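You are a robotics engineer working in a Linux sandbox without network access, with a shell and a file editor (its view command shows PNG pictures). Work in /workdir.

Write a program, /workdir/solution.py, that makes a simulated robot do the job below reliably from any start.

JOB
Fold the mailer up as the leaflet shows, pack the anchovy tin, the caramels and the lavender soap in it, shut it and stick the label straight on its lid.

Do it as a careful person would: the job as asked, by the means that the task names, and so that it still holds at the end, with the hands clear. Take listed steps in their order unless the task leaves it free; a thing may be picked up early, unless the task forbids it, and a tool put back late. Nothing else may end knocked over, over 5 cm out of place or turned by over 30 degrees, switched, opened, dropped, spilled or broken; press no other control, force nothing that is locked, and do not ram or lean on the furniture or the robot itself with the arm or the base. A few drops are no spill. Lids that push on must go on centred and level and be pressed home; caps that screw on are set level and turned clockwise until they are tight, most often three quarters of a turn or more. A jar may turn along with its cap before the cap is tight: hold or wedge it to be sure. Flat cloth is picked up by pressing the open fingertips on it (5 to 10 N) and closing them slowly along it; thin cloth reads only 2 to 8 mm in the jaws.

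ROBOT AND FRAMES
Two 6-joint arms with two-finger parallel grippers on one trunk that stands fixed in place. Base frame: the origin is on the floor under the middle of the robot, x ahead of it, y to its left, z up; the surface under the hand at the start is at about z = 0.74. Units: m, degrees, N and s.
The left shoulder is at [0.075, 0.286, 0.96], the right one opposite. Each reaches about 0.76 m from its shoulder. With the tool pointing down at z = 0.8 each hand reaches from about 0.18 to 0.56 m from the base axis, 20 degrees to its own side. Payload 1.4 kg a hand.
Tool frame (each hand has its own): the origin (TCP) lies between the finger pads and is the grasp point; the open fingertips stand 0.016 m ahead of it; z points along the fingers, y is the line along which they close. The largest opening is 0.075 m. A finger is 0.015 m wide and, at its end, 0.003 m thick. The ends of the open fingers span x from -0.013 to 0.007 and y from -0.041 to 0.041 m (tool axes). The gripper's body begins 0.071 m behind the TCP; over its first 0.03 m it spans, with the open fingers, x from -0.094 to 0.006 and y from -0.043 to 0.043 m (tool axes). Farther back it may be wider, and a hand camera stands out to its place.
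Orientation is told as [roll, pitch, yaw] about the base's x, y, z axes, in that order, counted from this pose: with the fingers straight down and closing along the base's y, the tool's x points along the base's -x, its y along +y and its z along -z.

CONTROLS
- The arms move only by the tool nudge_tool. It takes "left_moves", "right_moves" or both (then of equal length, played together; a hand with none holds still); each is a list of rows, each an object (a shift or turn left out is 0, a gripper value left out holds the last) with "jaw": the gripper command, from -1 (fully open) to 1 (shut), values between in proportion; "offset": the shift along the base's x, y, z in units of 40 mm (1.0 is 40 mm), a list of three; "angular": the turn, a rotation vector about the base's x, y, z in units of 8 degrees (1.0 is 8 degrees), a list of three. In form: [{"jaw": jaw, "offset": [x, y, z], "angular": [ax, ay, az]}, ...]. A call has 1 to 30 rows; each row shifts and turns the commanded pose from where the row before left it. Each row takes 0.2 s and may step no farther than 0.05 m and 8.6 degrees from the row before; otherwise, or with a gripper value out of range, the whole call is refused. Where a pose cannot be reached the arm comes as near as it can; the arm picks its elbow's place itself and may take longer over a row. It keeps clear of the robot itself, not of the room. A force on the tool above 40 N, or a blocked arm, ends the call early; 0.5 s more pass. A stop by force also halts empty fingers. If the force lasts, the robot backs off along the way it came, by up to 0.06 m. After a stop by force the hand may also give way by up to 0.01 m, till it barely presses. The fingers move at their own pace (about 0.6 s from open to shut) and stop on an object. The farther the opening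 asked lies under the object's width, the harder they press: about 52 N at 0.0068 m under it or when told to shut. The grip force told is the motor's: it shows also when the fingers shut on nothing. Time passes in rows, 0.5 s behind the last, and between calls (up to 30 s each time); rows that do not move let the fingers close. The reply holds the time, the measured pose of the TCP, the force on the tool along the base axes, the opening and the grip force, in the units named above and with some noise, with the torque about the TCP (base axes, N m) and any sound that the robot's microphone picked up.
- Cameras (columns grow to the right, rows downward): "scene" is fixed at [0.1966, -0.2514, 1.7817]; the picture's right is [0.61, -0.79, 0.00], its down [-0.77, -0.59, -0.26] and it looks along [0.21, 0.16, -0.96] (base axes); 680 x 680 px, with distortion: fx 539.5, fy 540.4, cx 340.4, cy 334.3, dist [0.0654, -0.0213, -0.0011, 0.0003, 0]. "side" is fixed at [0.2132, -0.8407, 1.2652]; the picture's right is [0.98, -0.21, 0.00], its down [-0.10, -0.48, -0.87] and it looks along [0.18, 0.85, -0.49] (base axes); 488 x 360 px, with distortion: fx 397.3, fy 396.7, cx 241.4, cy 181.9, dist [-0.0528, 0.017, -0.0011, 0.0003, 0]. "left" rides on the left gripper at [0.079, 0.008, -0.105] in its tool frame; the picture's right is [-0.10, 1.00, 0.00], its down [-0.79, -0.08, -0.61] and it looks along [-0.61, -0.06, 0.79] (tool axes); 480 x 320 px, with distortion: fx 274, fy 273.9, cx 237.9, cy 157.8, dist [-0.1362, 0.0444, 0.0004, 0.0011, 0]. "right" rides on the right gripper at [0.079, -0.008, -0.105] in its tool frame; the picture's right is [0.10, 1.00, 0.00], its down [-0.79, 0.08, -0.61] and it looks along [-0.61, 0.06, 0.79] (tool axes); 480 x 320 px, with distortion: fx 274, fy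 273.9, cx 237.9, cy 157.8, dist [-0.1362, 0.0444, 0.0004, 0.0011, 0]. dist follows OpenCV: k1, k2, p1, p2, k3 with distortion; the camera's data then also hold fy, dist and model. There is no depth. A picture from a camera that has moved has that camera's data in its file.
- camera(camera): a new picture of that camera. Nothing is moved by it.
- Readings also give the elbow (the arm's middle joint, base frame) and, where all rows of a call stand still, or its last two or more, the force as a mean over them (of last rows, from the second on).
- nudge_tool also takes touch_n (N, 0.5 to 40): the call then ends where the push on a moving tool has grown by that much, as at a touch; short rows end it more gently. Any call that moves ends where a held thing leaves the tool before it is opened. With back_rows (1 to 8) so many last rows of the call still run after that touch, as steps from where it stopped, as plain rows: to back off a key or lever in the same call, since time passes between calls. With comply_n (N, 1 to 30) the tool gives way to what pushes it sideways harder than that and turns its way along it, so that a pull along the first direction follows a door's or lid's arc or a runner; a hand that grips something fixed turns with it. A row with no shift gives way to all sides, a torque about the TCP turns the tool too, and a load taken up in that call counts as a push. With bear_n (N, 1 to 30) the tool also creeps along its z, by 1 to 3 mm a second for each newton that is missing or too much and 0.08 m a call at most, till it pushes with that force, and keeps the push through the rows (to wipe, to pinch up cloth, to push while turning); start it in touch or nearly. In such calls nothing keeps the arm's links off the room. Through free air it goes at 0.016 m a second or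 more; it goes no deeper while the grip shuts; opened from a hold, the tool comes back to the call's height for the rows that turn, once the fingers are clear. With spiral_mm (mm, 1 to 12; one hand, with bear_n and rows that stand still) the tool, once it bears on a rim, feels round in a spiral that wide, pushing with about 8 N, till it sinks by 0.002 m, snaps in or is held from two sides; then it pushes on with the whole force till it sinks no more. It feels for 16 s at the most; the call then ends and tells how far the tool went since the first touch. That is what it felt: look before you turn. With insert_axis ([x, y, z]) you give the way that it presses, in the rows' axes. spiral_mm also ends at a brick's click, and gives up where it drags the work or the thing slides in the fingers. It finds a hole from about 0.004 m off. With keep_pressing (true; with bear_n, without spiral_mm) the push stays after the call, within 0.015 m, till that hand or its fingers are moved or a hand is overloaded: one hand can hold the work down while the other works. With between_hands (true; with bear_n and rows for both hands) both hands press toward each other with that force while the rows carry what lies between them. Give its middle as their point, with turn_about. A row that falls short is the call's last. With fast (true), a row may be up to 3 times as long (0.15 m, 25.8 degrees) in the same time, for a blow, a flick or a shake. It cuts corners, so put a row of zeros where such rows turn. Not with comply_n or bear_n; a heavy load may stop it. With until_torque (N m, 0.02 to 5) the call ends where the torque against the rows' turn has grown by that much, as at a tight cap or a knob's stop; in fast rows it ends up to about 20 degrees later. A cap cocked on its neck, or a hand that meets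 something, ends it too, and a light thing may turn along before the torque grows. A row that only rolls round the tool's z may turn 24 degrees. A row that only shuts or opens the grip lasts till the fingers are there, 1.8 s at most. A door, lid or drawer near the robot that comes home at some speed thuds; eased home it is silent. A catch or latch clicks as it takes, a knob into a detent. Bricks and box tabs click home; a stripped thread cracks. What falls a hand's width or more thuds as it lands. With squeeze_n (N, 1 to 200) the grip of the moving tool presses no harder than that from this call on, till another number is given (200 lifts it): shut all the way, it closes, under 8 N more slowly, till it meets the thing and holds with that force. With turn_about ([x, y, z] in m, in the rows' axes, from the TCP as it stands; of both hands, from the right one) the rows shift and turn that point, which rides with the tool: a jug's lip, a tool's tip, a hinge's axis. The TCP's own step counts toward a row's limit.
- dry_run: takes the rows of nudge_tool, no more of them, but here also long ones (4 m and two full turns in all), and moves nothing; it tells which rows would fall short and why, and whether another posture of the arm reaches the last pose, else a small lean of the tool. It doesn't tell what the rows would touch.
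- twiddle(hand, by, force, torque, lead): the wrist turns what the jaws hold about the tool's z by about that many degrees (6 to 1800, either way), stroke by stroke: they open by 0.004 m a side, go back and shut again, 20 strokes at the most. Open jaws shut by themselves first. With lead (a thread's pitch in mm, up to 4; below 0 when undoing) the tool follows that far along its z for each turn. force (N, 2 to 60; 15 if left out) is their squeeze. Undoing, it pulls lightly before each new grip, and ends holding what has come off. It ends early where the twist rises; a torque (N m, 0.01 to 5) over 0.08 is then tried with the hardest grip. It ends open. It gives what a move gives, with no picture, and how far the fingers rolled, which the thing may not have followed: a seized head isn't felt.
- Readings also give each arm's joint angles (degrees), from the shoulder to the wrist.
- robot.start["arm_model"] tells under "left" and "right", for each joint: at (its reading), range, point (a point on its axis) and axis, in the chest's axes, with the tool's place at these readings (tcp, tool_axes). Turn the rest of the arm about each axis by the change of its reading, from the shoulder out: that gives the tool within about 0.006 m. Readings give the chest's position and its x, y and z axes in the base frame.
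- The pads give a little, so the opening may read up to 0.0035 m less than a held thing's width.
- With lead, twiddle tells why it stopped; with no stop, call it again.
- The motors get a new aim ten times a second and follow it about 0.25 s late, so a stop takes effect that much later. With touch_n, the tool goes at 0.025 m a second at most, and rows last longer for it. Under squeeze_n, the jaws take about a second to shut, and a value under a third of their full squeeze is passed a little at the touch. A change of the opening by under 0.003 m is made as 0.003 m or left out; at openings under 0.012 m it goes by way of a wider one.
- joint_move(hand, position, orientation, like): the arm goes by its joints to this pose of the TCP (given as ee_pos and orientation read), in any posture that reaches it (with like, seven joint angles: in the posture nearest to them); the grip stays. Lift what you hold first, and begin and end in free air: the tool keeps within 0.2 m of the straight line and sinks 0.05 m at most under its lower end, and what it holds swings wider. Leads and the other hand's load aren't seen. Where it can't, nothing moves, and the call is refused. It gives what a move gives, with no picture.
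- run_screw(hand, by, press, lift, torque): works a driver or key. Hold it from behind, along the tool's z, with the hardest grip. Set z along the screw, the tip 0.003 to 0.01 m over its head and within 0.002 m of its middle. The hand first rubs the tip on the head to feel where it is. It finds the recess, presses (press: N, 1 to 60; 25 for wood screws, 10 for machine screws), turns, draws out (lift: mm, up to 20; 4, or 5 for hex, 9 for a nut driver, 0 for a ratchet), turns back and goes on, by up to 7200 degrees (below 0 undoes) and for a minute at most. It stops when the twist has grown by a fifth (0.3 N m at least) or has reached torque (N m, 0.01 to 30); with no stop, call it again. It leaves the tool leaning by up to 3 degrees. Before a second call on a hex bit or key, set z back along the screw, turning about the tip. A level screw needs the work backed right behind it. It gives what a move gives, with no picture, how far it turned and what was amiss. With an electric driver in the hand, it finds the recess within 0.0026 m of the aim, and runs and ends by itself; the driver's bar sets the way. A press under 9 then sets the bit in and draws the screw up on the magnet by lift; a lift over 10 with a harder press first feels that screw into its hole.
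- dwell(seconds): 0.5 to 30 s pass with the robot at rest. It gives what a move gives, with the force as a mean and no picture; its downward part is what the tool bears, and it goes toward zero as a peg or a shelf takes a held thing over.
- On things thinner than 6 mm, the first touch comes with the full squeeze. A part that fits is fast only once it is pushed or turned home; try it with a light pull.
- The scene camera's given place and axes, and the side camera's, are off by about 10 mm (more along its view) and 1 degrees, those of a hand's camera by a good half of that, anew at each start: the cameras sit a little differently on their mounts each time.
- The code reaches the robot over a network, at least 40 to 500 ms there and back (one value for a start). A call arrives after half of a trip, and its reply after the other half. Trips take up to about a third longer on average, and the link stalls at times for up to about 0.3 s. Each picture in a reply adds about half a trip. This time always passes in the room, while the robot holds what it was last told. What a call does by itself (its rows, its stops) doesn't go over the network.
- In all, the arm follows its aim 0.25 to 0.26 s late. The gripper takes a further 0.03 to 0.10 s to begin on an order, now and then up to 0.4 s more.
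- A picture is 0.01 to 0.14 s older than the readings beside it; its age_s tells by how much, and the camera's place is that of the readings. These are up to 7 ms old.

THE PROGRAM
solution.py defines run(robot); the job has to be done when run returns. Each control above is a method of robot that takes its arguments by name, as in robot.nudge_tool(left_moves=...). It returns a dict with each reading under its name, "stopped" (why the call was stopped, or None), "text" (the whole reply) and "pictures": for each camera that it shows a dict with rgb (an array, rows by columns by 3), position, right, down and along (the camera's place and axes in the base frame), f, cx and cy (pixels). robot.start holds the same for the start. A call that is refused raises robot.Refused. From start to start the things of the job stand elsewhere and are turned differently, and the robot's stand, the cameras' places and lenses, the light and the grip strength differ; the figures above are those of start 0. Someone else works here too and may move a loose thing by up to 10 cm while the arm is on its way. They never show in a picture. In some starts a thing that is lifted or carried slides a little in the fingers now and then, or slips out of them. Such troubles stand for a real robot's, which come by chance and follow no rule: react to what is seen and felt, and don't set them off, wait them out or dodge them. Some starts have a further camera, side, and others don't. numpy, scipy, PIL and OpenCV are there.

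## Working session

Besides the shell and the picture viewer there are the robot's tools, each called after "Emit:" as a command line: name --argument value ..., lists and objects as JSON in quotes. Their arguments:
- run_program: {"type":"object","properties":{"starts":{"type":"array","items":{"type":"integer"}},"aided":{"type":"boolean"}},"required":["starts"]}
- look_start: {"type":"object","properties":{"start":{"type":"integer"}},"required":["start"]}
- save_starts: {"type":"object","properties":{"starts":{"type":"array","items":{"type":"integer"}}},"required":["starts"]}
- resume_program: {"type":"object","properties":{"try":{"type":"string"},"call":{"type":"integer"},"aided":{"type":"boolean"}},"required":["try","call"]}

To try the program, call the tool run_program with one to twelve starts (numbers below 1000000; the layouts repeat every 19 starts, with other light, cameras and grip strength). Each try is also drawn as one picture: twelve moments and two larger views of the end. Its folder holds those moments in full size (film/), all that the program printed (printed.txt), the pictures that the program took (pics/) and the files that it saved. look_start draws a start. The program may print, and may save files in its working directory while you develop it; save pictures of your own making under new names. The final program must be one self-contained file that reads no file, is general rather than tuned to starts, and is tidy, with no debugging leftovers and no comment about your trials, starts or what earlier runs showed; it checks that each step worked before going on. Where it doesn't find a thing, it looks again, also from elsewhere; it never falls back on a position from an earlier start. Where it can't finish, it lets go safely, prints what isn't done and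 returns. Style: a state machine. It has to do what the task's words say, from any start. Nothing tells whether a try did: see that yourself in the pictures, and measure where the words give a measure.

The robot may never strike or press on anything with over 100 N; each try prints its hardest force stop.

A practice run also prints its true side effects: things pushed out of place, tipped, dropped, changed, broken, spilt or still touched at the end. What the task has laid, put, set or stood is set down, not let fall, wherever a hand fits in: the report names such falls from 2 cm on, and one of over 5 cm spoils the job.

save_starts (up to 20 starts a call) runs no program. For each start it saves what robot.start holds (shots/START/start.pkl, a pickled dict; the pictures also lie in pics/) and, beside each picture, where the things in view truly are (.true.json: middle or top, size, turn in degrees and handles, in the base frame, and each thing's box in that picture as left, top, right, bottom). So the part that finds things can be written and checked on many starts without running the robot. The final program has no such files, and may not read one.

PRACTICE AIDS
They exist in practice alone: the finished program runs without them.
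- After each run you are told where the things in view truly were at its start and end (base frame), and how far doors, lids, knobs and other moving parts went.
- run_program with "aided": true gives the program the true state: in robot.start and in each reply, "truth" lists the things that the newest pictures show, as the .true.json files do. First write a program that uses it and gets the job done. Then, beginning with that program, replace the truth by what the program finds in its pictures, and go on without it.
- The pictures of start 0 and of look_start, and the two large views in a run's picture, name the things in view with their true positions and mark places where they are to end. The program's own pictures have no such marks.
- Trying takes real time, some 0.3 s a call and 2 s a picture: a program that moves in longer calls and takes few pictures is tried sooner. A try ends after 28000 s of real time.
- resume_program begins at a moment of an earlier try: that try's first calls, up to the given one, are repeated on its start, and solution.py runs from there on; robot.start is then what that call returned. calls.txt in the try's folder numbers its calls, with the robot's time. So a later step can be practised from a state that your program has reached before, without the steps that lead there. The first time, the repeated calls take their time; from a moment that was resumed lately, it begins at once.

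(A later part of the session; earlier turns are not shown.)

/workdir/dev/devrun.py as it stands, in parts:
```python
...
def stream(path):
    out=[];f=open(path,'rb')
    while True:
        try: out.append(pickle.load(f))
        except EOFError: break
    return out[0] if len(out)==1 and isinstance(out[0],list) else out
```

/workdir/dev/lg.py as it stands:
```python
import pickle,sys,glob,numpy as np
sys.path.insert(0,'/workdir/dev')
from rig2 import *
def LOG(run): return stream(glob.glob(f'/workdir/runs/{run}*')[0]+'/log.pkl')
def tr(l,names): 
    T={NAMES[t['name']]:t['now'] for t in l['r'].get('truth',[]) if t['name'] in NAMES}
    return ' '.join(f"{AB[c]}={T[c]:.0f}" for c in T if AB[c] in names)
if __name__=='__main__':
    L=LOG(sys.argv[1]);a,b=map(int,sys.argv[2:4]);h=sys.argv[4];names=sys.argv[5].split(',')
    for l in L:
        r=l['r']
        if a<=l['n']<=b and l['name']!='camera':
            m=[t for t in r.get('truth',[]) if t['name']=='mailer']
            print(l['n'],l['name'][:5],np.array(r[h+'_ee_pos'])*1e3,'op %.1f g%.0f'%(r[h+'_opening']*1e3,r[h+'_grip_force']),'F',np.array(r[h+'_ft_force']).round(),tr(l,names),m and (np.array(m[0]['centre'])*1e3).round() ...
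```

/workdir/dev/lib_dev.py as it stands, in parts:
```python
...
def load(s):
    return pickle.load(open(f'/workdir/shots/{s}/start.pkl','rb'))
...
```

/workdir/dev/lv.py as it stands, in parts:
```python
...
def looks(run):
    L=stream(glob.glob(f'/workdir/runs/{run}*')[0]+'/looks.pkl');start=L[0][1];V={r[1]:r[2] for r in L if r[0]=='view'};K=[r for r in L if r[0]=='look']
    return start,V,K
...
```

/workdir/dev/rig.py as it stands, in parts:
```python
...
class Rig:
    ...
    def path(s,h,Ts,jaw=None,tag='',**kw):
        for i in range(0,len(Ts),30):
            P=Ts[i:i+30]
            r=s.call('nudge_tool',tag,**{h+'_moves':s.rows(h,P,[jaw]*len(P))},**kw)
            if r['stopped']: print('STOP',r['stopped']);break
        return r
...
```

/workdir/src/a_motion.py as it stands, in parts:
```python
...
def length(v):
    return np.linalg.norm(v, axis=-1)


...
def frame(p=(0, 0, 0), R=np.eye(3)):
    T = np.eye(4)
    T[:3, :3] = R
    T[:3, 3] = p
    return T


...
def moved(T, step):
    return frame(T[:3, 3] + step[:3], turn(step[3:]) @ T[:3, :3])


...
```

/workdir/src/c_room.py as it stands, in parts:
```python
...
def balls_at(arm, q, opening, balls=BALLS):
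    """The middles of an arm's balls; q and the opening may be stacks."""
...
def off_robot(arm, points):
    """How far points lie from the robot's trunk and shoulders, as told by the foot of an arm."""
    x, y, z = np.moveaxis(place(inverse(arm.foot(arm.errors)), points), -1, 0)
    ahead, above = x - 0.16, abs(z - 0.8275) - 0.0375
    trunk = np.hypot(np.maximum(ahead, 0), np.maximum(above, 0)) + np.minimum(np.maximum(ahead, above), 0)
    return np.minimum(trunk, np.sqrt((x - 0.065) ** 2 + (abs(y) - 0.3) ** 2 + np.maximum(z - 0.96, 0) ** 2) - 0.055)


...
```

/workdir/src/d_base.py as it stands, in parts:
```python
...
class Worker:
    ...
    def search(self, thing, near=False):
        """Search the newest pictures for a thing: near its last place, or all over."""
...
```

```bash
cd /workdir; for s in 0; do echo "## $s"; awk '/== crease/{c++} c==2' runs/077_start$s/trace.txt | cut -c1-135 | grep -v "locate\|scan\|room" | head -40; done; for s in 1 3 4; do echo "## $s"; awk '/== crease/{c++} c==1' runs/077_start$s/trace.txt | cut -c1-200 | grep -v "locate\|scan" | head -12; grep -B3 -m1 "== crease" runs/077_start$s/trace.txt | cut -c1-100; done
```

```text
## 0
  [268] == crease the front and back walls ('left',)
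  [273] SEE mailer  382 88 y-0.4 err -21 2 0.6 F=16(0) B=0(6) 0.2s
  [278] SEE mailer  382 89 y-0.3 err -21 3 0.7 F=14(0) B=-0(6) 0.2s
  [282] down l [-132.8   38.8   -1. ] miss [ 4.  -2.8  1. ] felt [ 0.2 -0.1 -1.3]
  [284] edge l [-113.4   37.1   -0.2] miss [-7.4 -1.1 -0.8] felt [ 7.1 -0.6 -2.8]
  [287] down l [-132.9   37.5   -0.8] miss [ 4.1 -1.5  0.8] felt [ 0.3 -0.  -1.6]
  [289] edge l [-113.4   38.3   -0.3] miss [-7.4 -2.3 -0.5] felt [ 6.9 -0.8 -4. ]
  [291] swing 4 force 0.5 l [-111.8   38.4   10.3] miss [-8.8 -2.4 -0.2] felt [ 6.3 -0.5  1.8]
  [292] swing 10 force 1.5 l [-107.8   38.1   32.5] miss [-10.3  -2.1  -0.9] felt [ 6.2 -0.5  1.4]
  [293] swing 17 force 1.4 l [-101.4   38.3   53.5] miss [-11.7  -2.3  -0.8] felt [ 5.6 -0.4  1. ]
  [294] swing 24 force 1.2 l [-92.7  38.1  73.5] miss [-12.9  -2.1  -0.5] felt [ 5.3 -0.5 -0.2]
  [295] swing 31 force 0.9 l [-82.5  38.   91.3] miss [-13.2  -2.    0.9] felt [ 4.6 -0.4 -0.5]
  [296] swing 38 force 0.6 l [-69.1  37.6 108. ] miss [-14.5  -1.6   2.2] felt [ 3.7 -0.3 -1.1]
  [298] swing 29 force 0.0 l [-73.   35.7  87.1] miss [-26.4   0.3  -1.5] felt [ 2.6 -0.4 -0.8]
  [302] SEE mailer  384 88 y-0.3 err -21 2 0.7 F=12(1) B=14(14) 0.2s
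  [302] SEE mailer  383 88 y-0.4 err -22 2 0.6 F=5(1) RO=3(2) 0.2s
  [306] swing 19 force 1.0 l [-89.7  22.2  52.9] miss [-14.5   6.7  -8.7] felt [0.2 0.9 0.4]
  [307] swing 27 force 0.4 l [-82.8  23.2  72.5] miss [-12.3   5.7  -6.4] felt [-0.7  1.2  0.8]
  [308] swing 34 force 0.0 l [-80.4  26.8  86.7] miss [-2.9  2.1 -0.1] felt [-1.4  1.7  2.6]
  [309] swing 42 force 0.0 l [-70.4  27.9 104.4] miss [1.6 1.  1. ] felt [-0.1  0.8  0.8]
  [310] swing 49 force 0.1 l [-59.1  28.6 118. ] miss [7.  0.3 4. ] felt [0.3 0.8 1.6]
  [311] swing 49 force 0.5 l [-59.   28.6 117.9] miss [6.9 0.3 4.1] felt [0.6 0.8 1.9]
  [312] swing 49 force 0.9 l [-57.7  28.6 119.1] miss [5.6 0.3 2.9] felt [1.2 0.5 1.4]
  [313] swing 57 force 1.2 l [-32.2  27.4 137.3] miss [-1.   1.5 -0.9] felt [0.5 0.5 1.1]
  [314] swing 64 force 1.1 l [-11.7  27.4 148.9] miss [-1.   1.4 -0.8] felt [0.4 0.6 1. ]
  [315] swing 72 force 1.1 l [  8.5  27.2 157.3] miss [-1.3  1.7 -1. ] felt [0.4 0.6 0.8]
  [316] held l [  9.3  27.3 157.5] miss [-2.1  1.5 -1.2] felt [0.4 0.5 0.6]
  [322] tipped l [-115.4   31.7    1.7] miss [ 2.6 -2.8  2.1] felt [-0.4  0.1  1.3]
  [323] pressed l [-111.3   32.5    7.8] miss [-0.3 -2.   0.8] felt [2.6 0.2 2.3]
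  [324] swing 24 force 2.5 l [-110.8   32.7   10.1] miss [ 0.7 -2.2  2.5] felt [2.1 0.8 3.9]
  [325] swing 28 force 2.9 l [-109.8   32.8   13.9] miss [ 1.5 -2.3  2.6] felt [2.4 0.7 3.7]
  [326] swing 32 force 3.4 l [-109.    32.9   17.3] miss [ 2.8 -2.3  3. ] felt [3.1 0.3 2.4]
  [327] swing 36 force 4.0 l [-107.1   32.8   21.1] miss [ 3.3 -2.3  2.8] felt [2.6 1.  5. ]
  [328] swing 40 force 4.6 l [-106.    32.8   23.9] miss [ 4.7 -2.2  3.5] felt [3.3 0.8 5.3]
  [330] swing 48 force 2.5 l [-105.1   32.8   27.1] miss [ 9.3 -2.3  6.3] felt [1.6 1.4 5.3]
  [331] swing 48 force 3.6 l [-103.2   33.1   29.8] miss [ 7.3 -2.5  3.5] felt [3.5 0.4 3.1]
  [332] swing 48 force 4.4 l [-102.7   33.2   30.1] miss [ 6.8 -2.6  3.3] felt [4.2 0.2 3.3]
  [333] swing 55 force 5.0 l [-57.6  13.4  61.7] miss [-32.   17.2 -23.1] felt [ 2.3  0.2 -0.6]
  [334] swing 62 force 1.1 l [-70.1  25.1  49.8] miss [-12.9   5.5  -6.9] felt [-1.   0.6  1. ]
  [335] swing 70 force 0.0 l [-73.2  27.9  46.9] miss [-3.5  2.6 -1. ] felt [-1.6  1.2  2.2]
## 1
  [111] == crease the front and back walls ('right',)
  [112] room r 0
   [113] STOPPED stopped in row 14 (right hand): the arm was blocked (arm near the robot's body); the commanded pose is now the measured one
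  !! stopped in row 14 (right hand): the arm was blocked (arm near the robot's body); the commanded pose is now the measured one ['travel', 'go', 'follow', 'send', 'play']
While working: stopped in row 14 (right hand): the arm was blocked (arm near the robot's body); the commanded pose is now the measured one
  [118] room r 112
  [123] SEE mailer  340 178 y8.2 err -11 -3 0.2 0.5s
  [123] SEE mailer  340 178 y8.2 err -11 -3 0.2 0.5s
  [123] SEE feeder  452 -120 y-30.1 err -12 1 -0.1 0.2s
  [123] SEE anchovy tin  448 399 y-3.2 err -11 -5 -0.2 0.2s
  [123] SEE caramels  487 542 y69.5 err -11 -6 0.5 0.1s
  [123] SEE lavender soap  332 -111 y28.0 err -11 1 -0.0 0.2s
  [107] room l 64
  [110] room r 113
  [111] rooms [  4.5 -77.7]
  [111] == crease the front and back walls ('right',)
## 3
  [240] == crease the front and back walls ('right',)
  [241] room r 32
  [245] SEE mailer  370 88 y53.1 err -24 1 0.1 0.3s
  [246] room l 35
  [250] SEE mailer  371 87 y53.1 err -23 0 0.1 0.3s
  [254] down r [-137.2  -34.6   -0.4] miss [ 8.4 -1.4  0.4] felt [ 0.9 -0.2 -3.4]
  [256] edge r [-116.8  -36.3    0.5] miss [-4.   0.3 -1. ] felt [ 7.8 -0.1 -3.5]
  [259] down r [-136.   -33.4   -0.4] miss [ 7.2 -2.6  0.4] felt [ 0.8 -0.4 -3.5]
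  [261] edge r [-132.6  -33.9   -0.2] miss [11.8 -2.1 -0.1] felt [ 9.5 -0.3 -5.8]
   [263] STOPPED stopped in row 4 (right hand): the arm was blocked (hand on something outside); the commanded pose is now the measured one
  !! stopped in row 4 (right hand): the arm was blocked (hand on something outside); the commanded pose is now the measured one ['swing', 'follow', 'follow', 'send', 'play']
While working: stopped in row 4 (right hand): the arm was blocked (hand on something outside); the commanded pose is now the measured one
  [236] room l 93
  [239] room r 81
  [240] rooms [   7.3 -707.2]
  [240] == crease the front and back walls ('right',)
## 4
  [205] == crease the front and back walls ('right',)
  [206] room r 40
  [210] SEE mailer  358 209 y38.2 err -12 1 -0.8 0.2s
  [211] room l 35
  [215] SEE mailer  358 209 y38.2 err -12 1 -0.8 0.2s
  [219] down r [-137.   -36.1    0.1] miss [ 8.2  0.1 -0.1] felt [ 1.3  0.1 -4. ]
  [221] edge r [-117.8  -37.6    0.4] miss [-3.   1.6 -0.3] felt [ 8.1  0.4 -3.1]
   [223] STOPPED stopped in row 4 (right hand): the arm was blocked (hand on something outside); the commanded pose is now the measured one
  !! stopped in row 4 (right hand): the arm was blocked (hand on something outside); the commanded pose is now the measured one ['swing', 'follow', 'follow', 'send', 'play']
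While working: stopped in row 4 (right hand): the arm was blocked (hand on something outside); the commanded pose is now the measured one
  [230] room r 110
  [233] room l 55
  [201] room l 55
  [204] room r 111
  [205] rooms [  -0.2 -792.8]
  [205] == crease the front and back walls ('right',)
```

```bash
cd /workdir; cat dev/blk.py | head -30; python - <<'E'
import sys,numpy as np; sys.path.insert(0,'/workdir/dev')
from devrun import stream
np.set_printoptions(precision=3,suppress=True,linewidth=160)
for s,ns in ((4,range(219,224)),(3,range(261,264)),(5,range(0))):
  for l in stream(f'/workdir/runs/077_start{s}/log.pkl'):
    if isinstance(l,dict) and l.get('n') in ns and 'r' in l:
        r=l['r'];a=l.get('a') or l.get('args') or {}
        rows=a.get('right_moves',[])
        print(s,l['n'],r['right_ee_pos'],r['right_orientation'],r['right_ft_force'],r['right_joint angles'],len(rows),np.sum([m['offset'] for m in rows],0)*40,np.sum([m['angular'] for m in rows],0)*8)
        if r['stopped']: print([ (np.array(m['offset'])*40).round(0).tolist() for m in rows]); print(r['text'][-500:])
E
python - <<'E'
import pickle,glob
st=pickle.load(open(glob.glob('/workdir/shots/5/start.pkl')[0],'rb'));print(st['arm_model']['right']['range'])
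E
```

```text
"""Reconstruct the commanded pose and compare with the measured, to learn the criterion of 'blocked'."""
from lg import *
from scipy.spatial.transform import Rotation as Ro
def pose(r,h): return frame(r[h+'_ee_pos'],Ro.from_euler('xyz',r[h+'_orientation'],degrees=True).as_matrix()@DOWN)
rows=[]
for run in sorted(glob.glob('/workdir/runs/07[56]_*')):
    L=stream(run+'/log.pkl');st=stream(run+'/looks.pkl');st=st[0][1] if st[0][0]=='start' else st[0][0]
    C={h:pose(st,h) for h in HANDS};A={h:Arm(h,st) for h in HANDS};prev=st
    for l in L:
        r=l['r']
        if l['name']=='joint_move': C[l['kw']['hand']]=frame(l['kw']['position'],Ro.from_euler('xyz',l['kw']['orientation'],degrees=True).as_matrix()@DOWN)
        if l['name']!='nudge_tool': continue
        stop=r['stopped'];m=re.search(r'row (\d+)',stop or '')
        for h in HANDS:
            rs=l['kw'].get(h+'_moves',[])
            for x in rs[:int(m[1]) if m else 99]: C[h]=moved(C[h],np.r_[np.array(x['offset'])*.04,np.radians(np.array(x['angular'])*8)])
            blocked=bool(stop and 'blocked' in stop and h in stop)
            if rs and (blocked or not stop):
                P=pose(prev if blocked else r,h);g=gap(C[h],P);dq=np.degrees(A[h].posture(C[h])-A[h].posture(P))
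                if length(g[:3])>0.09 or blocked: rows.append((blocked,length(g[:3])*1e3,np.degrees(length(g[3:])),dq,run[14:],l['n'],len(rs),np.round(r[h+'_ft_force']),np.degrees(A[h].posture(C[h]))))
        if stop: C={h:pose(r,h) for h in HANDS}
        prev=r
for b in rows:
    if b[0]: print('B %.0f %.0f'%b[1:3],*b[3:])
ok=[b for b in rows if not b[0]]
for j in (1,2,3,4):
    b=max(ok,key=lambda b:abs(b[3][j]));print('max joint',j,'%.0f %.0f'%b[1:3],*b[3:])
for b in sorted(ok,key=lambda b:-b[1])[:2]: print('ok %.0f %.0f'%b[1:3],*b[3:])
4 219 [0.3043, 0.144, 0.7694] [-10.3, -14.2, 142.6] [-5.3, -8.5, 6.0] [62.0, 53.6, 0.0, 74.9, 38.8, 77.9, -78.0] 0 0.0 0.0
4 220 [0.3134, 0.1475, 0.7693] [-10.0, -14.4, 142.5] [-8.4, -9.5, 4.5] [61.2, 55.5, 0.0, 71.1, 41.0, 77.6, -78.7] 0 0.0 0.0
4 221 [0.3209, 0.1531, 0.7717] [-12.2, -14.0, 143.3] [-10.2, -12.4, 3.9] [60.9, 55.5, 0.0, 71.0, 39.2, 78.1, -79.4] 0 0.0 0.0
4 222 [0.3213, 0.1533, 0.7727] [-12.3, -13.9, 143.3] [-7.1, -10.7, 1.2] [60.9, 55.4, 0.0, 71.0, 39.3, 78.2, -79.4] 0 0.0 0.0
4 223 [0.3181, 0.1532, 0.7727] [-11.7, -14.4, 143.4] [-0.3, 0.3, 0.4] [61.1, 55.4, 0.0, 70.8, 39.9, 77.6, -79.3] 0 0.0 0.0
[]
4]
right_wrist_torque: [0.05, -0.04, -0.02]
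right_opening: 0.0747
right_grip_force: 0.1
right_joint angles: [61.1, 55.4, 0.0, 70.8, 39.9, 77.6, -79.3]
right_elbow: [0.175, -0.0919, 1.1101]
right joints allow a turn about the tool's z of: [200.0, -30.0]
chest position: [0.0, 0.0001, 0.9599]
chest axes: [[1.0, 0.0, 0.0002], [0.0, 1.0, 0.0], [-0.0002, 0.0, 1.0]]
stops so far: 1
stopped in row 4 (right hand): the arm was blocked (hand on something outside); the commanded pose is now the measured one
3 261 [0.3516, 0.0012, 0.7633] [-7.6, -16.7, 150.1] [-6.9, -8.7, 7.4] [44.4, 41.1, 0.0, 99.5, 36.4, 72.0, -104.1] 0 0.0 0.0
3 262 [0.3623, 0.0122, 0.7671] [-11.1, -15.8, 151.2] [-9.4, -10.7, 1.6] [44.4, 41.0, 0.0, 99.1, 33.4, 71.8, -104.2] 0 0.0 0.0
3 263 [0.3611, 0.0107, 0.771] [-10.6, -16.0, 151.0] [-0.1, 0.3, -1.3] [44.4, 40.4, 0.0, 99.0, 34.6, 71.8, -104.2] 0 0.0 0.0
[]
ht_wrist_torque: [0.03, 0.03, 0.03]
right_opening: 0.075
right_grip_force: 0.0
right_joint angles: [44.4, 40.4, 0.0, 99.0, 34.6, 71.8, -104.2]
right_elbow: [0.197, -0.1659, 1.1612]
right joints allow a turn about the tool's z of: [230.0, -10.0]
chest position: [-0.0002, 0.0, 0.9599]
chest axes: [[1.0, 0.0001, 0.0002], [-0.0001, 1.0, 0.0], [-0.0002, 0.0, 1.0]]
stops so far: 1
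stopped in row 4 (right hand): the arm was blocked (hand on something outside); the commanded pose is now the measured one
[[-148.0, 173.0], [-88.0, 118.0], [0.0, 0.0], [2.0, 175.0], [-88.0, 88.0], [2.0, 178.0], [-118.0, 118.0]]
```

```bash
cd /workdir; cat src/c_room.py; cat dev/smoke.py; cat dev/all19.sh; sed -n 1,12p dev/dry2.py
```

```text
# ---------------------------------------------------------------- keeping clear

def arm_balls():
    """Balls that cover an arm: link, place, radius and which way the ball goes with the jaws."""
    balls = [(0, x, 0, 0.007, 0.05, 0) for x in (-0.2, -0.165, -0.125, -0.085, -0.045)]
    balls += [(0, -0.25, 0, -0.044, 0.066, 0), (1, -0.036, 0, 0.027, 0.047, 0), (1, 0.07, 0, -0.067, 0.031, 0),
              (1, 0.103, 0, -0.069, 0.025, 0), (1, 0.045, 0, -0.03, 0.035, 0), (1, 0.03, 0, -0.04, 0.03, 0), (1, 0.04, 0, -0.074, 0.033, 0),
              (2, 0, 0, -0.03, 0.03, 0), (3, -0.044, 0, -0.14, 0.031, 0), (3, -0.044, 0, -0.11, 0.031, 0),
              (3, 0.088, 0, -0.115, 0.025, 0), (3, 0.04, 0, -0.125, 0.012, 0)]
    pairs = [(1, 0, 0.012, 0, 0.033, 0), (3, -0.1, 0.034, -0.099, 0.013, 0), (3, -0.085, 0.035, -0.105, 0.016, 0),
             (3, -0.044, 0.04, -0.1, 0.014, 0)]
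    pairs += [(3, x, y, -0.086, 0.015, 0) for x in (-0.08, -0.056, -0.032, -0.009) for y in (0.01, 0.029)]
    for z, thick in ((-0.06, 0.024), (-0.045, 0.017), (-0.03, 0.011), (-0.018, 0.008), (-0.008, 0.006), (0.002, 0.0045), (0.01, 0.0035)):
        r = max(thick / 2, 0.003)
        back = np.interp(z, [-0.058, -0.03, 0.016], [-0.094, -0.047, -0.005]) + 1.3 * r
        count = int((0.007 - back) / max(1.5 * r, 0.008)) + 2
        pairs += [(3, x, thick - r, z, r, 1) for x in np.linspace(0.007 - r, min(back, 0.007 - r), count)]
    return np.array(balls + pairs + [(k, x, -y, z, r, -j) for k, x, y, z, r, j in pairs])


BALLS = arm_balls()
RADII = BALLS[:, 4]


def balls_at(arm, q, opening, balls=BALLS):
    """The middles of an arm's balls; q and the opening may be stacks."""
    T, points, axes = arm.chain(q)
    pitch, top, roll = axes[..., 3, :], SIDE[arm.name] * axes[..., 4, :], -SIDE[arm.name] * axes[..., 5, :]
    fore = unit(points[..., 3, :] - points[..., 2, :])
    fore = fore * np.cos(0.24) + np.cross(pitch, fore) * np.sin(0.24)
    links = [np.stack([fore, pitch, np.cross(fore, pitch), points[..., 3, :]], -2),
             np.stack([top, pitch, np.cross(top, pitch), points[..., 3, :]], -2),
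             np.stack([top, np.cross(roll, top), roll, points[..., 5, :]], -2), np.swapaxes(T[..., :3, :], -1, -2)]
    local = np.c_[balls[:, 1:4], np.ones(len(balls))]
    middles = np.empty(q.shape[:-1] + (len(balls), 3))
    for k, link in enumerate(links):
        middles[..., balls[:, 0] == k, :] = local[balls[:, 0] == k] @ link
    return place(arm.foot(arm.errors), middles + balls[:, 5:6] * (np.asarray(opening)[..., None] / 2 * T[..., :3, 1])[..., None, :])


class Slab:
    """A convex outline with a thickness, standing on the x-y plane of a pose."""

    def __init__(self, pose, outline, thickness):
        outline = cv2.convexHull(np.float32(outline))[:, 0].astype(float)
        sides = unit(np.roll(outline, -1, 0) - outline)
        normals = np.c_[sides[:, 1], -sides[:, 0]]
        normals = np.vstack([normals, unit(normals + np.roll(normals, 1, 0))])
        planes = np.c_[normals, 0 * normals[:, 0], -(normals * np.vstack([outline, outline])).sum(1)]
        self.planes = np.vstack([[0, 0, 1, -thickness / 2], planes]) @ inverse(pose)
        self.half = thickness / 2

    def distance(self, points):
        """How far points lie outside the slab; below zero inside it."""
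        off = self.planes[:, :3] @ points.reshape(-1, 3).T + self.planes[:, 3:]
        beside, above = off[1:].max(0), abs(off[0]) - self.half
        outside = np.hypot(np.maximum(beside, 0), np.maximum(above, 0))
        return (outside + np.minimum(np.maximum(beside, above), 0)).reshape(points.shape[:-1])


def off_robot(arm, points):
    """How far points lie from the robot's trunk and shoulders, as told by the foot of an arm."""
    x, y, z = np.moveaxis(place(inverse(arm.foot(arm.errors)), points), -1, 0)
    ahead, above = x - 0.16, abs(z - 0.8275) - 0.0375
    trunk = np.hypot(np.maximum(ahead, 0), np.maximum(above, 0)) + np.minimum(np.maximum(ahead, above), 0)
    return np.minimum(trunk, np.sqrt((x - 0.065) ** 2 + (abs(y) - 0.3) ** 2 + np.maximum(z - 0.96, 0) ** 2) - 0.055)


def between(balls, radii, others, other_radii):
    """The least room between two sets of balls, or stacks of sets."""
    squares = (balls ** 2).sum(-1)[..., None] + (others ** 2).sum(-1)[..., None, :] - 2 * balls @ np.swapaxes(others, -1, -2)
    return (np.sqrt(np.maximum(squares, 0)) - radii[:, None] - other_radii).min((-1, -2))


class Router:
    """Finds ways for one arm between slabs, the table, the robot and the other arm."""

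    def __init__(self, hands, hand, slabs, opening, load=None):
        self.arm, self.slabs, self.opening, self.load = hands[hand], slabs, opening, load
        other = hands[OTHER[hand]]
        self.other = balls_at(other, other.posture(other.goal), other.opening)

    def room(self, poses):
        """The least room (m) that is left at each pose."""
        poses = np.asarray(poses)
        q = self.arm.posture(poses)
        balls, radii = balls_at(self.arm, q, self.opening), RADII
        rooms = [self.arm.slack(q), (off_robot(self.arm, balls) - radii).min(-1) - 0.008,
                 between(balls, radii, self.other, radii) - 0.008,
                 (balls[..., 2] - radii + np.where(BALLS[:, 5] == 0, -0.004, 0.03)).min(-1) - TABLE]
        if self.load is not None:
            balls, radii = np.concatenate([balls, place(poses, self.load)], -2), np.r_[radii, [0.009] * len(self.load)]
        return np.min(rooms + [(slab.distance(balls) - radii).min(-1) for slab in self.slabs], 0)

    def route(self, goal, margin=0.02):
        """Poses that lead to the goal."""
        start, s = self.arm.goal, SIDE[self.arm.name]
        first, last = self.room([start, goal])
        if last < -0.01:
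            raise Trouble(f"the {self.arm.name} hand has no room at {np.round(goal[:3, 3], 3)}")
        ends = np.array([np.r_[place(T, TIP), attitude(T[:3, :3])] for T in (start, goal)])
        home = np.array([0.3, s * 0.28, TABLE + 0.14, 0, 12, 0])
        ways = [[], [np.r_[home[:3], ends[1, 3:]]], [np.r_[home[:3], ends[0, 3:]]], [home], list(ends + [0, 0, 0.05, 0, 0, 0])]
        chance = np.random.default_rng(0)
        for k in range(200):
            count = 1 if k < 70 else 2
            middles = [ends[0] + (ends[1] - ends[0]) * (j + chance.uniform(0.1, 0.9)) / count for j in range(count)]
            ways.append([m + [-0.02, s * 0.04, 0.04, 0, 5, 0] + chance.normal(0, [0.05, 0.08, 0.04, 30, 12, 12]) for m in middles])
        best, most = None, -0.025
        for way in ways:
            poses = [tip_at(v[:3], aim(*v[3:])) for v in way] + [goal]
            path = np.array([T for A, B in zip([start] + poses, poses) for T in line(A, B, 0.022, 8.0)])
            due = np.minimum(margin, np.minimum(*[room - 0.003 + 0.15 * length(place(path, TIP) - end[:3])
                                                  for room, end in zip((first, last), ends)]))
            spare = (self.room(path) - due).min()
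            if spare > most and self.arm.slack(self.arm.posture(path)).min() > min(first, last, 0.002) - 0.002:
                best, most = poses, spare
            if most >= -0.001:
                break
        if best is None:
            raise Trouble(f"the {self.arm.name} hand finds no way to {np.round(goal[:3, 3], 3)}")
        return best
"""Rehearse every step from an early snapshot: catches slips of the pen"""
import sys;sys.path.insert(0,'/workdir/dev')
from rig2 import *
n=min(int(f.split('_')[-1][:-4]) for f in glob.glob('/workdir/runs/077_start5/ctx_*.pkl'))
w,tr=restore('077_start5',n);w.__class__=top()
w.hands.robot=types.SimpleNamespace(start={"pictures":{}},n=0)
for k,v in top()(w.hands).__dict__.items(): w.__dict__.setdefault(k,v)
steps=w.agenda()
for s,ways in zip(steps,w.rehearsals(steps)): print(s.name,[round(w.margins(x,on_table(.385,0,0)[None])[0]*1e3) for x in ways],end='; ')
print()
export OMP_NUM_THREADS=1 OPENBLAS_NUM_THREADS=1; cd /workdir/dev; (python dry2.py 0 1 2 3 4 5 6 7 8 9 > /tmp/a.txt 2>&1 &  python dry2.py 10 11 12 13 14 15 16 17 18 > /tmp/b.txt 2>&1; wait); cat /tmp/a.txt /tmp/b.txt
"""Dry run: a perfect fake robot, no pictures; finds logic and routing errors."""
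from rig2 import *
class Fake:
    class Refused(Exception): pass
    def __init__(s,w,start): s.w=w;s.start=start;s.n=0;s.t=0
    def __getattr__(s,name):
        def f(**kw):
            s.n+=1;return {'stopped':None,'text':''}
        return f
def fake(w,start):
    hs=w.hands;hs.robot=Fake(w,start)
    def send(commands,jaws=None,free=False,**o):
```

```bash
cd /workdir/dev; sed -i "s#'/workdir/runs/07\[56\]_\*'#'/workdir/runs/'+sys.argv[1]+'*'#" blk.py; python blk.py 077 2>&1 | cut -c1-170
```

```text
B 253 80 [ 29.9  40.3 -28.5  -9.    3.1 -51.5] 077_start1 113 16 [ 1.  5. -1.] [ 68.9  48.4  80.6  35.7  87.5 -38.4]
B 105 20 [  3.4  -0.3  -3.7 -12.8  -9.    3.7] 077_start2 782 5 [-0.  1.  0.] [ 53.2  38.6 106.5 -22.8  80.4  50.8]
B 91 16 [ 0.6 -4.  -3.6 -8.  -1.6 -1.9] 077_start3 263 4 [-0.  0. -1.] [  45.    36.9   95.7   25.4   70.2 -106.1]
B 91 16 [ 0.7 -4.3 -3.3 -8.  -1.4 -1.7] 077_start3 306 4 [ 1. -1. -1.] [  45.    37.1   95.2   25.9   70.3 -106.4]
B 94 17 [-1.1 -3.7 -2.8 -9.2  2.6 -2.3] 077_start4 223 4 [-0.  0.  0.] [ 59.9  51.7  68.1  30.   80.8 -81.7]
B 95 17 [-1.3 -4.  -2.8 -8.9  2.4 -2.4] 077_start4 256 4 [ 1.  1. -0.] [ 59.6  51.4  68.1  30.4  80.8 -81.8]
B 94 16 [-1.3 -3.6 -3.3 -8.7  2.5 -2.6] 077_start4 289 4 [ 0.  1. -1.] [ 59.6  51.8  67.9  30.2  80.4 -82.1]
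B 151 28 [ 1.9  7.   3.7 17.7  5.2 -3.4] 077_start7 682 5 [ 1. -1.  2.] [ 38.9  50.1 125.1 -21.3  67.4  55.2]
B 127 22 [ 1.2  5.8  3.2 14.2  3.  -2.9] 077_start7 728 5 [-0. -1.  2.] [ 40.9  49.  124.6 -26.3  70.7  59.7]
max joint 1 116 15 [ 0.5  9.2  3.5  1.   8.  -1.4] 077_start8 243 3 [ 1.  1. 24.] [ 24.6  72.3  67.8  43.1  59.8 -47.5]
max joint 2 127 24 [  4.3  -0.3  -4.7 -15.4  -9.7   5. ] 077_start5 682 5 [-4. 22.  2.] [ 49.8  41.8 100.2 -17.9  82.3  50.7]
max joint 3 135 26 [  5.    0.4  -4.6 -17.8 -10.7   5.5] 077_start5 632 5 [-5. 26.  5.] [ 50.4  41.7 100.3 -17.9  80.3  48.7]
max joint 4 90 16 [ 0.7  6.3  2.4 -4.4 14.8  0.3] 077_start11 872 3 [ 2. -3. 23.] [ 5.3 55.4 95.3 44.7 59.3 81.6]
ok 146 27 [ 3.   7.   2.7 17.3  4.1 -2.7] 077_start11 937 5 [-1. 12. 23.] [ 30.5  49.1 127.7 -24.   70.9  57.1]
ok 135 26 [  5.    0.4  -4.6 -17.8 -10.7   5.5] 077_start5 632 5 [-5. 26.  5.] [ 50.4  41.7 100.3 -17.9  80.3  48.7]
```

```bash
cd /workdir/dev; cat > blk2.py <<'E'
"""lead against force, for calls that ended with a long lead"""
from lg import *
from scipy.spatial.transform import Rotation as Ro
def pose(r,h): return frame(r[h+'_ee_pos'],Ro.from_euler('xyz',r[h+'_orientation'],degrees=True).as_matrix()@DOWN)
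rows=[]
for run in sorted(glob.glob('/workdir/runs/'+sys.argv[1]+'*')):
    L=stream(run+'/log.pkl');st=stream(run+'/looks.pkl');st=st[0][1] if st[0][0]=='start' else st[0][0]
    C={h:pose(st,h) for h in HANDS};prev=st
    for l in L:
        r=l['r']
        if l['name']=='joint_move': C[l['kw']['hand']]=frame(l['kw']['position'],Ro.from_euler('xyz',l['kw']['orientation'],degrees=True).as_matrix()@DOWN)
        if l['name']!='nudge_tool': continue
        stop=r['stopped'];m=re.search(r'row (\d+)',stop or '')
        for h in HANDS:
            rs=l['kw'].get(h+'_moves',[]);C0=C[h]
            for x in rs[:int(m[1]) if m else 99]: C[h]=moved(C[h],np.r_[np.array(x['offset'])*.04,np.radians(np.array(x['angular'])*8)])
            blocked=bool(stop and 'blocked' in stop and h in stop)
            if rs and (blocked or not stop):
                P=pose(prev if blocked else r,h);g=gap(C[h],P);F=np.array((prev if blocked else r)[h+'_ft_force'])
                rows.append((blocked,length(g[:3])*1e3,length(F),length(gap(C[h],C0)[:3])*1e3,length(gap(pose(r,h),pose(prev,h))[:3])*1e3,len(rs),length(gap(C0,pose(prev,h))[:3])*1e3,run[18:],l['n']))
        if stop: C={h:pose(r,h) for h in HANDS}
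        prev=r
print('lead force cmdmove handmove rows leadbefore')
for b in sorted(rows,key=lambda b:b[1]):
    if b[0] or b[1]>80 and b[2]<19: print('B' if b[0] else ' ','%.0f %.0f %.0f %.0f %d %.0f'%b[1:7],*b[7:],end=' |')
E
python blk2.py 077 2>&1 | fold -w 4000 | head -3 | cut -c1-4000
```

```text
lead force cmdmove handmove rows leadbefore
  80 11 8 6 3 78 start2 225 |  80 10 26 1 4 66 start7 586 |  81 9 18 22 4 85 start13 339 |  81 12 86 6 5 2 start9 799 |  81 13 8 5 3 77 start8 285 |  81 10 8 10 4 82 start7 588 |  81 9 12 1 2 70 start13 382 |  82 19 31 4 3 108 start8 288 |  82 14 97 14 5 2 start11 890 |  82 11 10 9 4 80 start7 587 |  82 18 64 5 5 24 start9 699 |  83 10 8 3 2 77 start9 155 |  83 9 8 1 2 76 start11 160 |  83 10 8 6 3 81 start8 286 |  83 16 27 2 5 108 start9 605 |  84 18 64 6 5 26 start2 780 |  84 13 84 12 5 11 start13 1105 |  84 19 2 1 5 82 start11 697 |  85 19 35 5 3 115 start9 159 |  85 19 63 9 5 33 start11 886 |  85 9 19 20 4 88 start13 338 |  85 9 17 21 4 89 start11 127 |  86 15 60 3 5 30 start7 679 |  86 10 7 4 3 83 start9 156 |  86 18 44 2 5 127 start5 683 |  86 10 9 2 2 78 start13 373 |  86 19 30 4 3 113 start8 169 |  86 9 21 20 4 87 start9 121 |  86 9 26 6 4 75 start13 336 |  86 10 26 10 4 79 start9 119 |  87 9 12 3 3 79 start6 150 |  87 18 95 7 5 3 start8 1016 |  87 10 23 23 4 86 start9 120 |  87 12 8 3 3 83 start11 161 |  88 9 23 22 4 86 start13 337 |  88 17 67 6 5 27 start8 790 |  89 15 46 3 5 47 start7 675 |  89 11 21 21 4 90 start11 126 |  89 10 7 3 3 86 start9 157 |  90 11 2 2 2 89 start9 158 |  90 10 3 1 2 87 start11 162 |  90 10 23 24 4 90 start11 125 |  90 9 30 5 4 78 start11 124 |  90 17 38 2 3 125 start0 329 |  90 12 7 3 3 86 start13 374 |  91 11 6 2 2 87 start6 151 |B 91 14 30 5 4 75 start3 306 |  91 10 3 2 2 90 start13 375 |  91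 19 38 4 3 125 start0 248 |B 91 14 32 4 4 72 start3 263 |  92 19 34 2 3 124 start0 305 |  92 11 6 4 3 90 start11 163 |  92 16 74 4 5 30 start6 722 |  93 17 72 5 5 26 start8 842 |  93 11 6 7 3 94 start6 154 |  93 10 4 6 3 95 start11 166 |  93 10 6 4 3 91 start6 152 |  94 10 6 5 3 93 start6 153 |B 94 13 36 3 4 69 start4 223 |  94 19 76 6 5 24 start11 884 |  94 10 2 1 2 97 start13 377 |  94 9 4 2 2 92 start11 164 |B 94 15 35 3 4 70 start4 289 |  95 10 4 3 3 94 start11 165 |  95 15 101 8 5 2 start13 1061 |  95 11 4 3 3 94 start13 378 |B 95 10 38 3 4 70 start4 256 |  96 14 50 3 5 50 start7 726 |  97 12 8 3 3 91 start13 376 |  99 18 74 10 5 37 start13 859 |  101 17 75 9 5 36 start6 669 |  101 19 25 1 3 123 start0 229 |  101 17 74 9 5 38 start8 844 |  101 18 69 5 5 39 start11 836 |  101 16 77 4 5 30 start9 601 |  103 17 75 5 5 33 start5 581 |  103 17 99 8 5 11 start9 804 |B 105 9 75 1 5 31 start2 782 |  106 16 94 6 5 18 start13 1110 |B 127 7 83 0 5 45 start7 728 |B 151 9 98 1 5 53 start7 682 |B 253 5 258 242 16 9 start1 113 |
```

```bash
cd /workdir/dev; python - <<'E'
from lg import *
for l in stream('/workdir/runs/077_start1/log.pkl'):
    r=l['r']
    if r.get('stopped') or 'body' in r['text'] or 'itself' in r['text']:
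        print(l['n'],r['right_ee_pos'],r['right_orientation'],r['right_joint angles'],r['right_elbow'],'|',r['left_ee_pos'],[x for x in r['text'].splitlines() if 'body' in x or 'itself' in x])
E
grep -E "==|!!|room|to \[" /workdir/runs/077_start1/trace.txt | tail -22 | cut -c1-150; ls /workdir/runs/077_start1/ /workdir/runs/077_start1/film | head -30 | tr '\n' ' '
```

```text
113 [0.253, 0.1404, 0.8117] [-7.3, -15.7, 105.1] [68.2, 45.9, 0.0, 79.0, 38.3, 86.6, -35.3] [0.138, -0.1051, 1.144] | [0.3008, 0.4352, 0.9186] ["stopped in row 14 (right hand): the arm was blocked (arm near the robot's body); the commanded pose is now the measured one"]
125 [0.2515, 0.1416, 0.8094] [-7.9, -15.0, 107.7] [68.7, 46.2, 0.0, 78.9, 38.2, 86.9, -37.6] [0.137, -0.1039, 1.1431] | [0.3019, 0.4352, 0.9194] ["right hand out of reach, approached as far as the arm can: row 14 (row 14: the arm would meet the robot's body; short by 0.004 m and 0.0 degrees)"]
136 [0.2517, 0.1411, 0.8072] [-8.0, -14.6, 108.1] [68.7, 46.5, 0.0, 78.9, 38.2, 87.0, -38.0] [0.137, -0.103, 1.142] | [0.4365, 0.2212, 0.7551] ["right hand out of reach, approached as far as the arm can: row 1 (row 1: the arm would meet the robot's body; short by 0.028 m and 1.0 degrees)"]
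152 [0.2502, 0.1396, 0.8079] [-7.7, -14.7, 107.4] [68.7, 46.2, 0.0, 79.3, 38.3, 87.0, -37.3] [0.1359, -0.1041, 1.143] | [0.2962, 0.4337, 0.9158] ["right hand out of reach, approached as far as the arm can: row 14 (row 14: the arm would meet the robot's body; short by 0.006 m and 0.0 degrees)"]
163 [0.2506, 0.1407, 0.8074] [-7.9, -14.7, 108.0] [68.8, 46.3, 0.0, 79.2, 38.1, 87.0, -37.8] [0.1359, -0.1028, 1.142] | [0.4355, 0.224, 0.7551] ["right hand out of reach, approached as far as the arm can: row 1 (row 1: the arm would meet the robot's body; short by 0.028 m and 1.0 degrees)"]
  [93] room r 38
  [107] room l 64
  [110] room r 113
  [111] rooms [  4.5 -77.7]
  [111] == crease the front and back walls ('right',)
  [112] room r 0
  !! stopped in row 14 (right hand): the arm was blocked (arm near the robot's body); the commanded pose is now the measured one ['travel', 'go', 'fol
  [118] room r 112
  [123] rooms [  4.7 -77.9]
  [123] == crease the front and back walls ('right',)
  [124] room r 0
  [129] room l 27
  !! an arm fell short of its path ['reach_edge', 'go', 'go', 'follow', 'send']
  [142] room r 112
  [145] room l 64
  [150] rooms [  4.6 -76.7]
  [150] == crease the front and back walls ('right',)
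  [151] room r -0
  [156] room l 27
  !! an arm fell short of its path ['reach_edge', 'go', 'go', 'follow', 'send']
  [169] room r 112
  [172] room l 64
/workdir/runs/077_start1/: calls.txt ctx_123.pkl ctx_150.pkl ctx_177.pkl ctx_54.pkl film film.png log.pkl looks.pkl pics printed.txt solution.py trace.txt  /workdir/runs/077_start1/film: 00_0s.png 01_18s.png 02_38s.png 03_61s.png 04_91s.png 05_141s.png 06_164s.png 07_189s.png 08_227s.png 09_279s.png 10_319s.png 11_354s.png 
```

```bash
cd /workdir/dev; cat > body.py <<'E'
"""off_robot room at every reading where the robot said it met its body, and the least elsewhere"""
from lg import *
import collections
res=[]
for run in sorted(glob.glob('/workdir/runs/0[5-9]*')):
    try: L=stream(run+'/log.pkl');st=stream(run+'/looks.pkl');st=st[0][1] if st[0][0]=='start' else st[0][0]
    except Exception: continue
    if 'arm_model' not in st: continue
    A={h:Arm(h,st) for h in HANDS}
    for l in L:
        r=l['r']
        if 'left_ee_pos' not in r or l['name']!='nudge_tool': continue
        for h in HANDS:
            q=np.radians(r[h+'_joint angles'])[JOINTS];hit=any("robot's body" in x and h+' hand' in x for x in r['text'].splitlines())
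            b=balls_at(A[h],q,r[h+'_opening']);d=off_robot(A[h],b)-RADII
            if hit or d.min()<0.02 or q[0]>1.05: res.append((hit,d.min()*1e3,BALLS[d.argmin()][:4],np.degrees(q),r[h+'_elbow'],run[14:],l['n'],h[0]))
seen=set()
for x in res:
    if x[0] and x[5] not in seen: seen.add(x[5]);print('HIT %.0f'%x[1],*x[2:])
for x in sorted([x for x in res if not x[0]],key=lambda x:x[1])[:4]: print('ok %.0f'%x[1],*x[2:])
for x in sorted([x for x in res if not x[0] and x[5]!='077_start1'],key=lambda x:-x[3][0])[:4]: print('ok %.0f'%x[1],*x[2:])
E
python body.py 2>&1 | cut -c1-170
```

```text
HIT 44 [ 3.   0.1  0.  -0.1] [ 38.1  28.4 122.4  11.  106.9  35.3] [0.1751, -0.2101, 1.1919] 075_start2 742 r
HIT 23 [ 3.  -0.   0.  -0.1] [ 68.5  45.9  77.6  39.1  87.7 -30.6] [0.1368, -0.105, 1.144] 076_start1 114 r
HIT 17 [ 3.  -0.1  0.  -0.1] [ 68.2  45.9  79.   38.3  86.6 -35.3] [0.138, -0.1051, 1.144] 077_start1 113 r
HIT 21 [ 3.   0.1  0.  -0.1] [ 12.   34.4 150.6 -43.4  54.   42.3] [0.225, -0.2651, 1.178] 077_start2 835 r
HIT 48 [ 1. -0.  0.  0.] [ 12.2  32.  148.3 -49.8  51.3  46.2] [0.216, -0.266, 1.1839] 077_start8 795 r
ok 7 [3. 0. 0. 0.] [-46.6  28.8 119.4  51.3  89.4  -0.5] [0.161, 0.4071, 1.1911] 076_start4 64 l
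ok 8 [ 3.  -0.1  0.  -0.1] [ 69.4  47.8  77.2  38.   87.9 -34.9] [0.136, -0.0979, 1.1371] 076_start1 135 r
ok 8 [ 3.  -0.1  0.  -0.1] [ 69.4  47.8  77.2  38.   87.9 -34.9] [0.136, -0.0979, 1.1371] 076_start1 136 r
ok 8 [ 3.  -0.1  0.  -0.1] [ 69.5  47.7  77.1  38.1  87.8 -34.4] [0.1351, -0.0983, 1.1381] 076_start1 164 r
ok 44 [ 3.  0.  0. -0.] [ 72.6  47.2  58.8  70.8 112.3  29.2] [0.1241, -0.0961, 1.1388] 077_start2 35 r
ok 47 [ 3.  0.  0. -0.] [ 72.2  47.1  58.8  71.1 112.2  28.9] [0.1252, -0.0969, 1.1399] 075_start2 35 r
ok 48 [ 3.  0.  0. -0.] [ 72.1  47.4  58.3  71.1 112.2  28.8] [0.1262, -0.0959, 1.1392] 076_start2 35 r
ok 39 [ 3.  0. -0. -0.] [ 72.   21.1 107.4  22.1 106.3  64.9] [0.096, -0.1899, 1.206] 076_start1 39 r
```

View /workdir/runs/077_start1/film/08_227s.png

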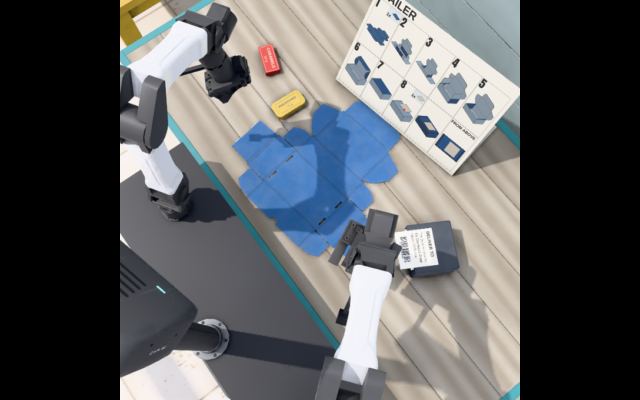

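```bash
cd /workdir/dev; sed -n 12,200p dry2.py
```

```text
    def send(commands,jaws=None,free=False,**o):
        hs.robot.n+=1
        for h,c in commands.items():
            a=hs[h];a.q=a.goal_q.copy();a.play*=0;a.command=c[-1]
            j=(jaws or {}).get(h)
            if j is not None: a.opening=(1-np.atleast_1d(j)[-1])*0.0375
        hs.heard='click'
    hs.send=send;w.look=lambda *a,**k:True;w.check=lambda *a,**k:True;w.take_views=lambda *a,**k:None;w.locate=lambda *a,**k:True;w.holding=lambda n:True;w.find_label=lambda:LABEL_PLACE;w.fit=lambda *a:(0,0,[])
def why(r,T):
    q=r.arm.posture(T[None]);b=balls_at(r.arm,q,r.opening)[0];o={'joint':(r.arm.room(q-r.arm.errors[:6])[0]-2.5)*0.003,'robot':(off_robot(r.arm,b)-RADII).min()-0.008,'other':between(b,RADII,r.other,RADII)-0.008}
    for i,s in enumerate(r.slabs): o[f'slab{i}']=(s.distance(b)-RADII).min()
    print('why',{k:round(v*1e3) for k,v in o.items() if v<0.03},np.degrees(q))
_route=Router.route
def route(self,goal,margin=0.02):
    try: return _route(self,goal,margin)
    except Trouble: why(self,self.arm.goal);why(self,goal);raise
Router.route=route
def layout(s):
    w=pickle.load(open('/workdir/dev/w19.pkl','rb'))[s];st=pickle.load(open(f'/workdir/shots/{s}/start.pkl','rb'));w.hands.robot=Fake(w,st)
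    for k,v in Job(w.hands).__dict__.items(): w.__dict__.setdefault(k,v)
    fake(w,st);w.trace=lambda *a,**k:None
    for h in sorted(HANDS, key=lambda h: -SIDE[h] * w.hands[h].tip[1]): w.stand_aside(h)
    return w
if __name__=='__main__':
  for s in map(int,sys.argv[1:]):
    w=layout(s);t0=time.time();state='choosing';print(f'L{s}',w.box[:2,3]*1e3,round(heading(w.box)),end=': ')
    def tr(t,*a,**k):
        k=t.split()[0]
        if k=='rooms': w.rm=max(float(x) for x in t[7:-1].split())
        if k=='==' and 'label' in t: print(w.way,end='')
        if k=='==': print(w.step.moves.split('_')[-1][0]+('%.0f'%w.rm if w.rm<15 else ''),end=' ')
        if k=='to': print('<%s>'%t[3:],end=' ')
        if k=='clearing': print('clr-'+t[9],end=' ')
        if k=='dragged': print('drag',end=' ')
    w.trace=tr
    try:
        while state!='finishing': state=getattr(w,state)()
    except Trouble as e: print('TROUBLE',e,[f.name for f in traceback.extract_tb(e.__traceback__)][2:-3],end=' ')
    print('%d calls %.0fs'%(w.hands.robot.n,time.time()-t0),flush=True)
```

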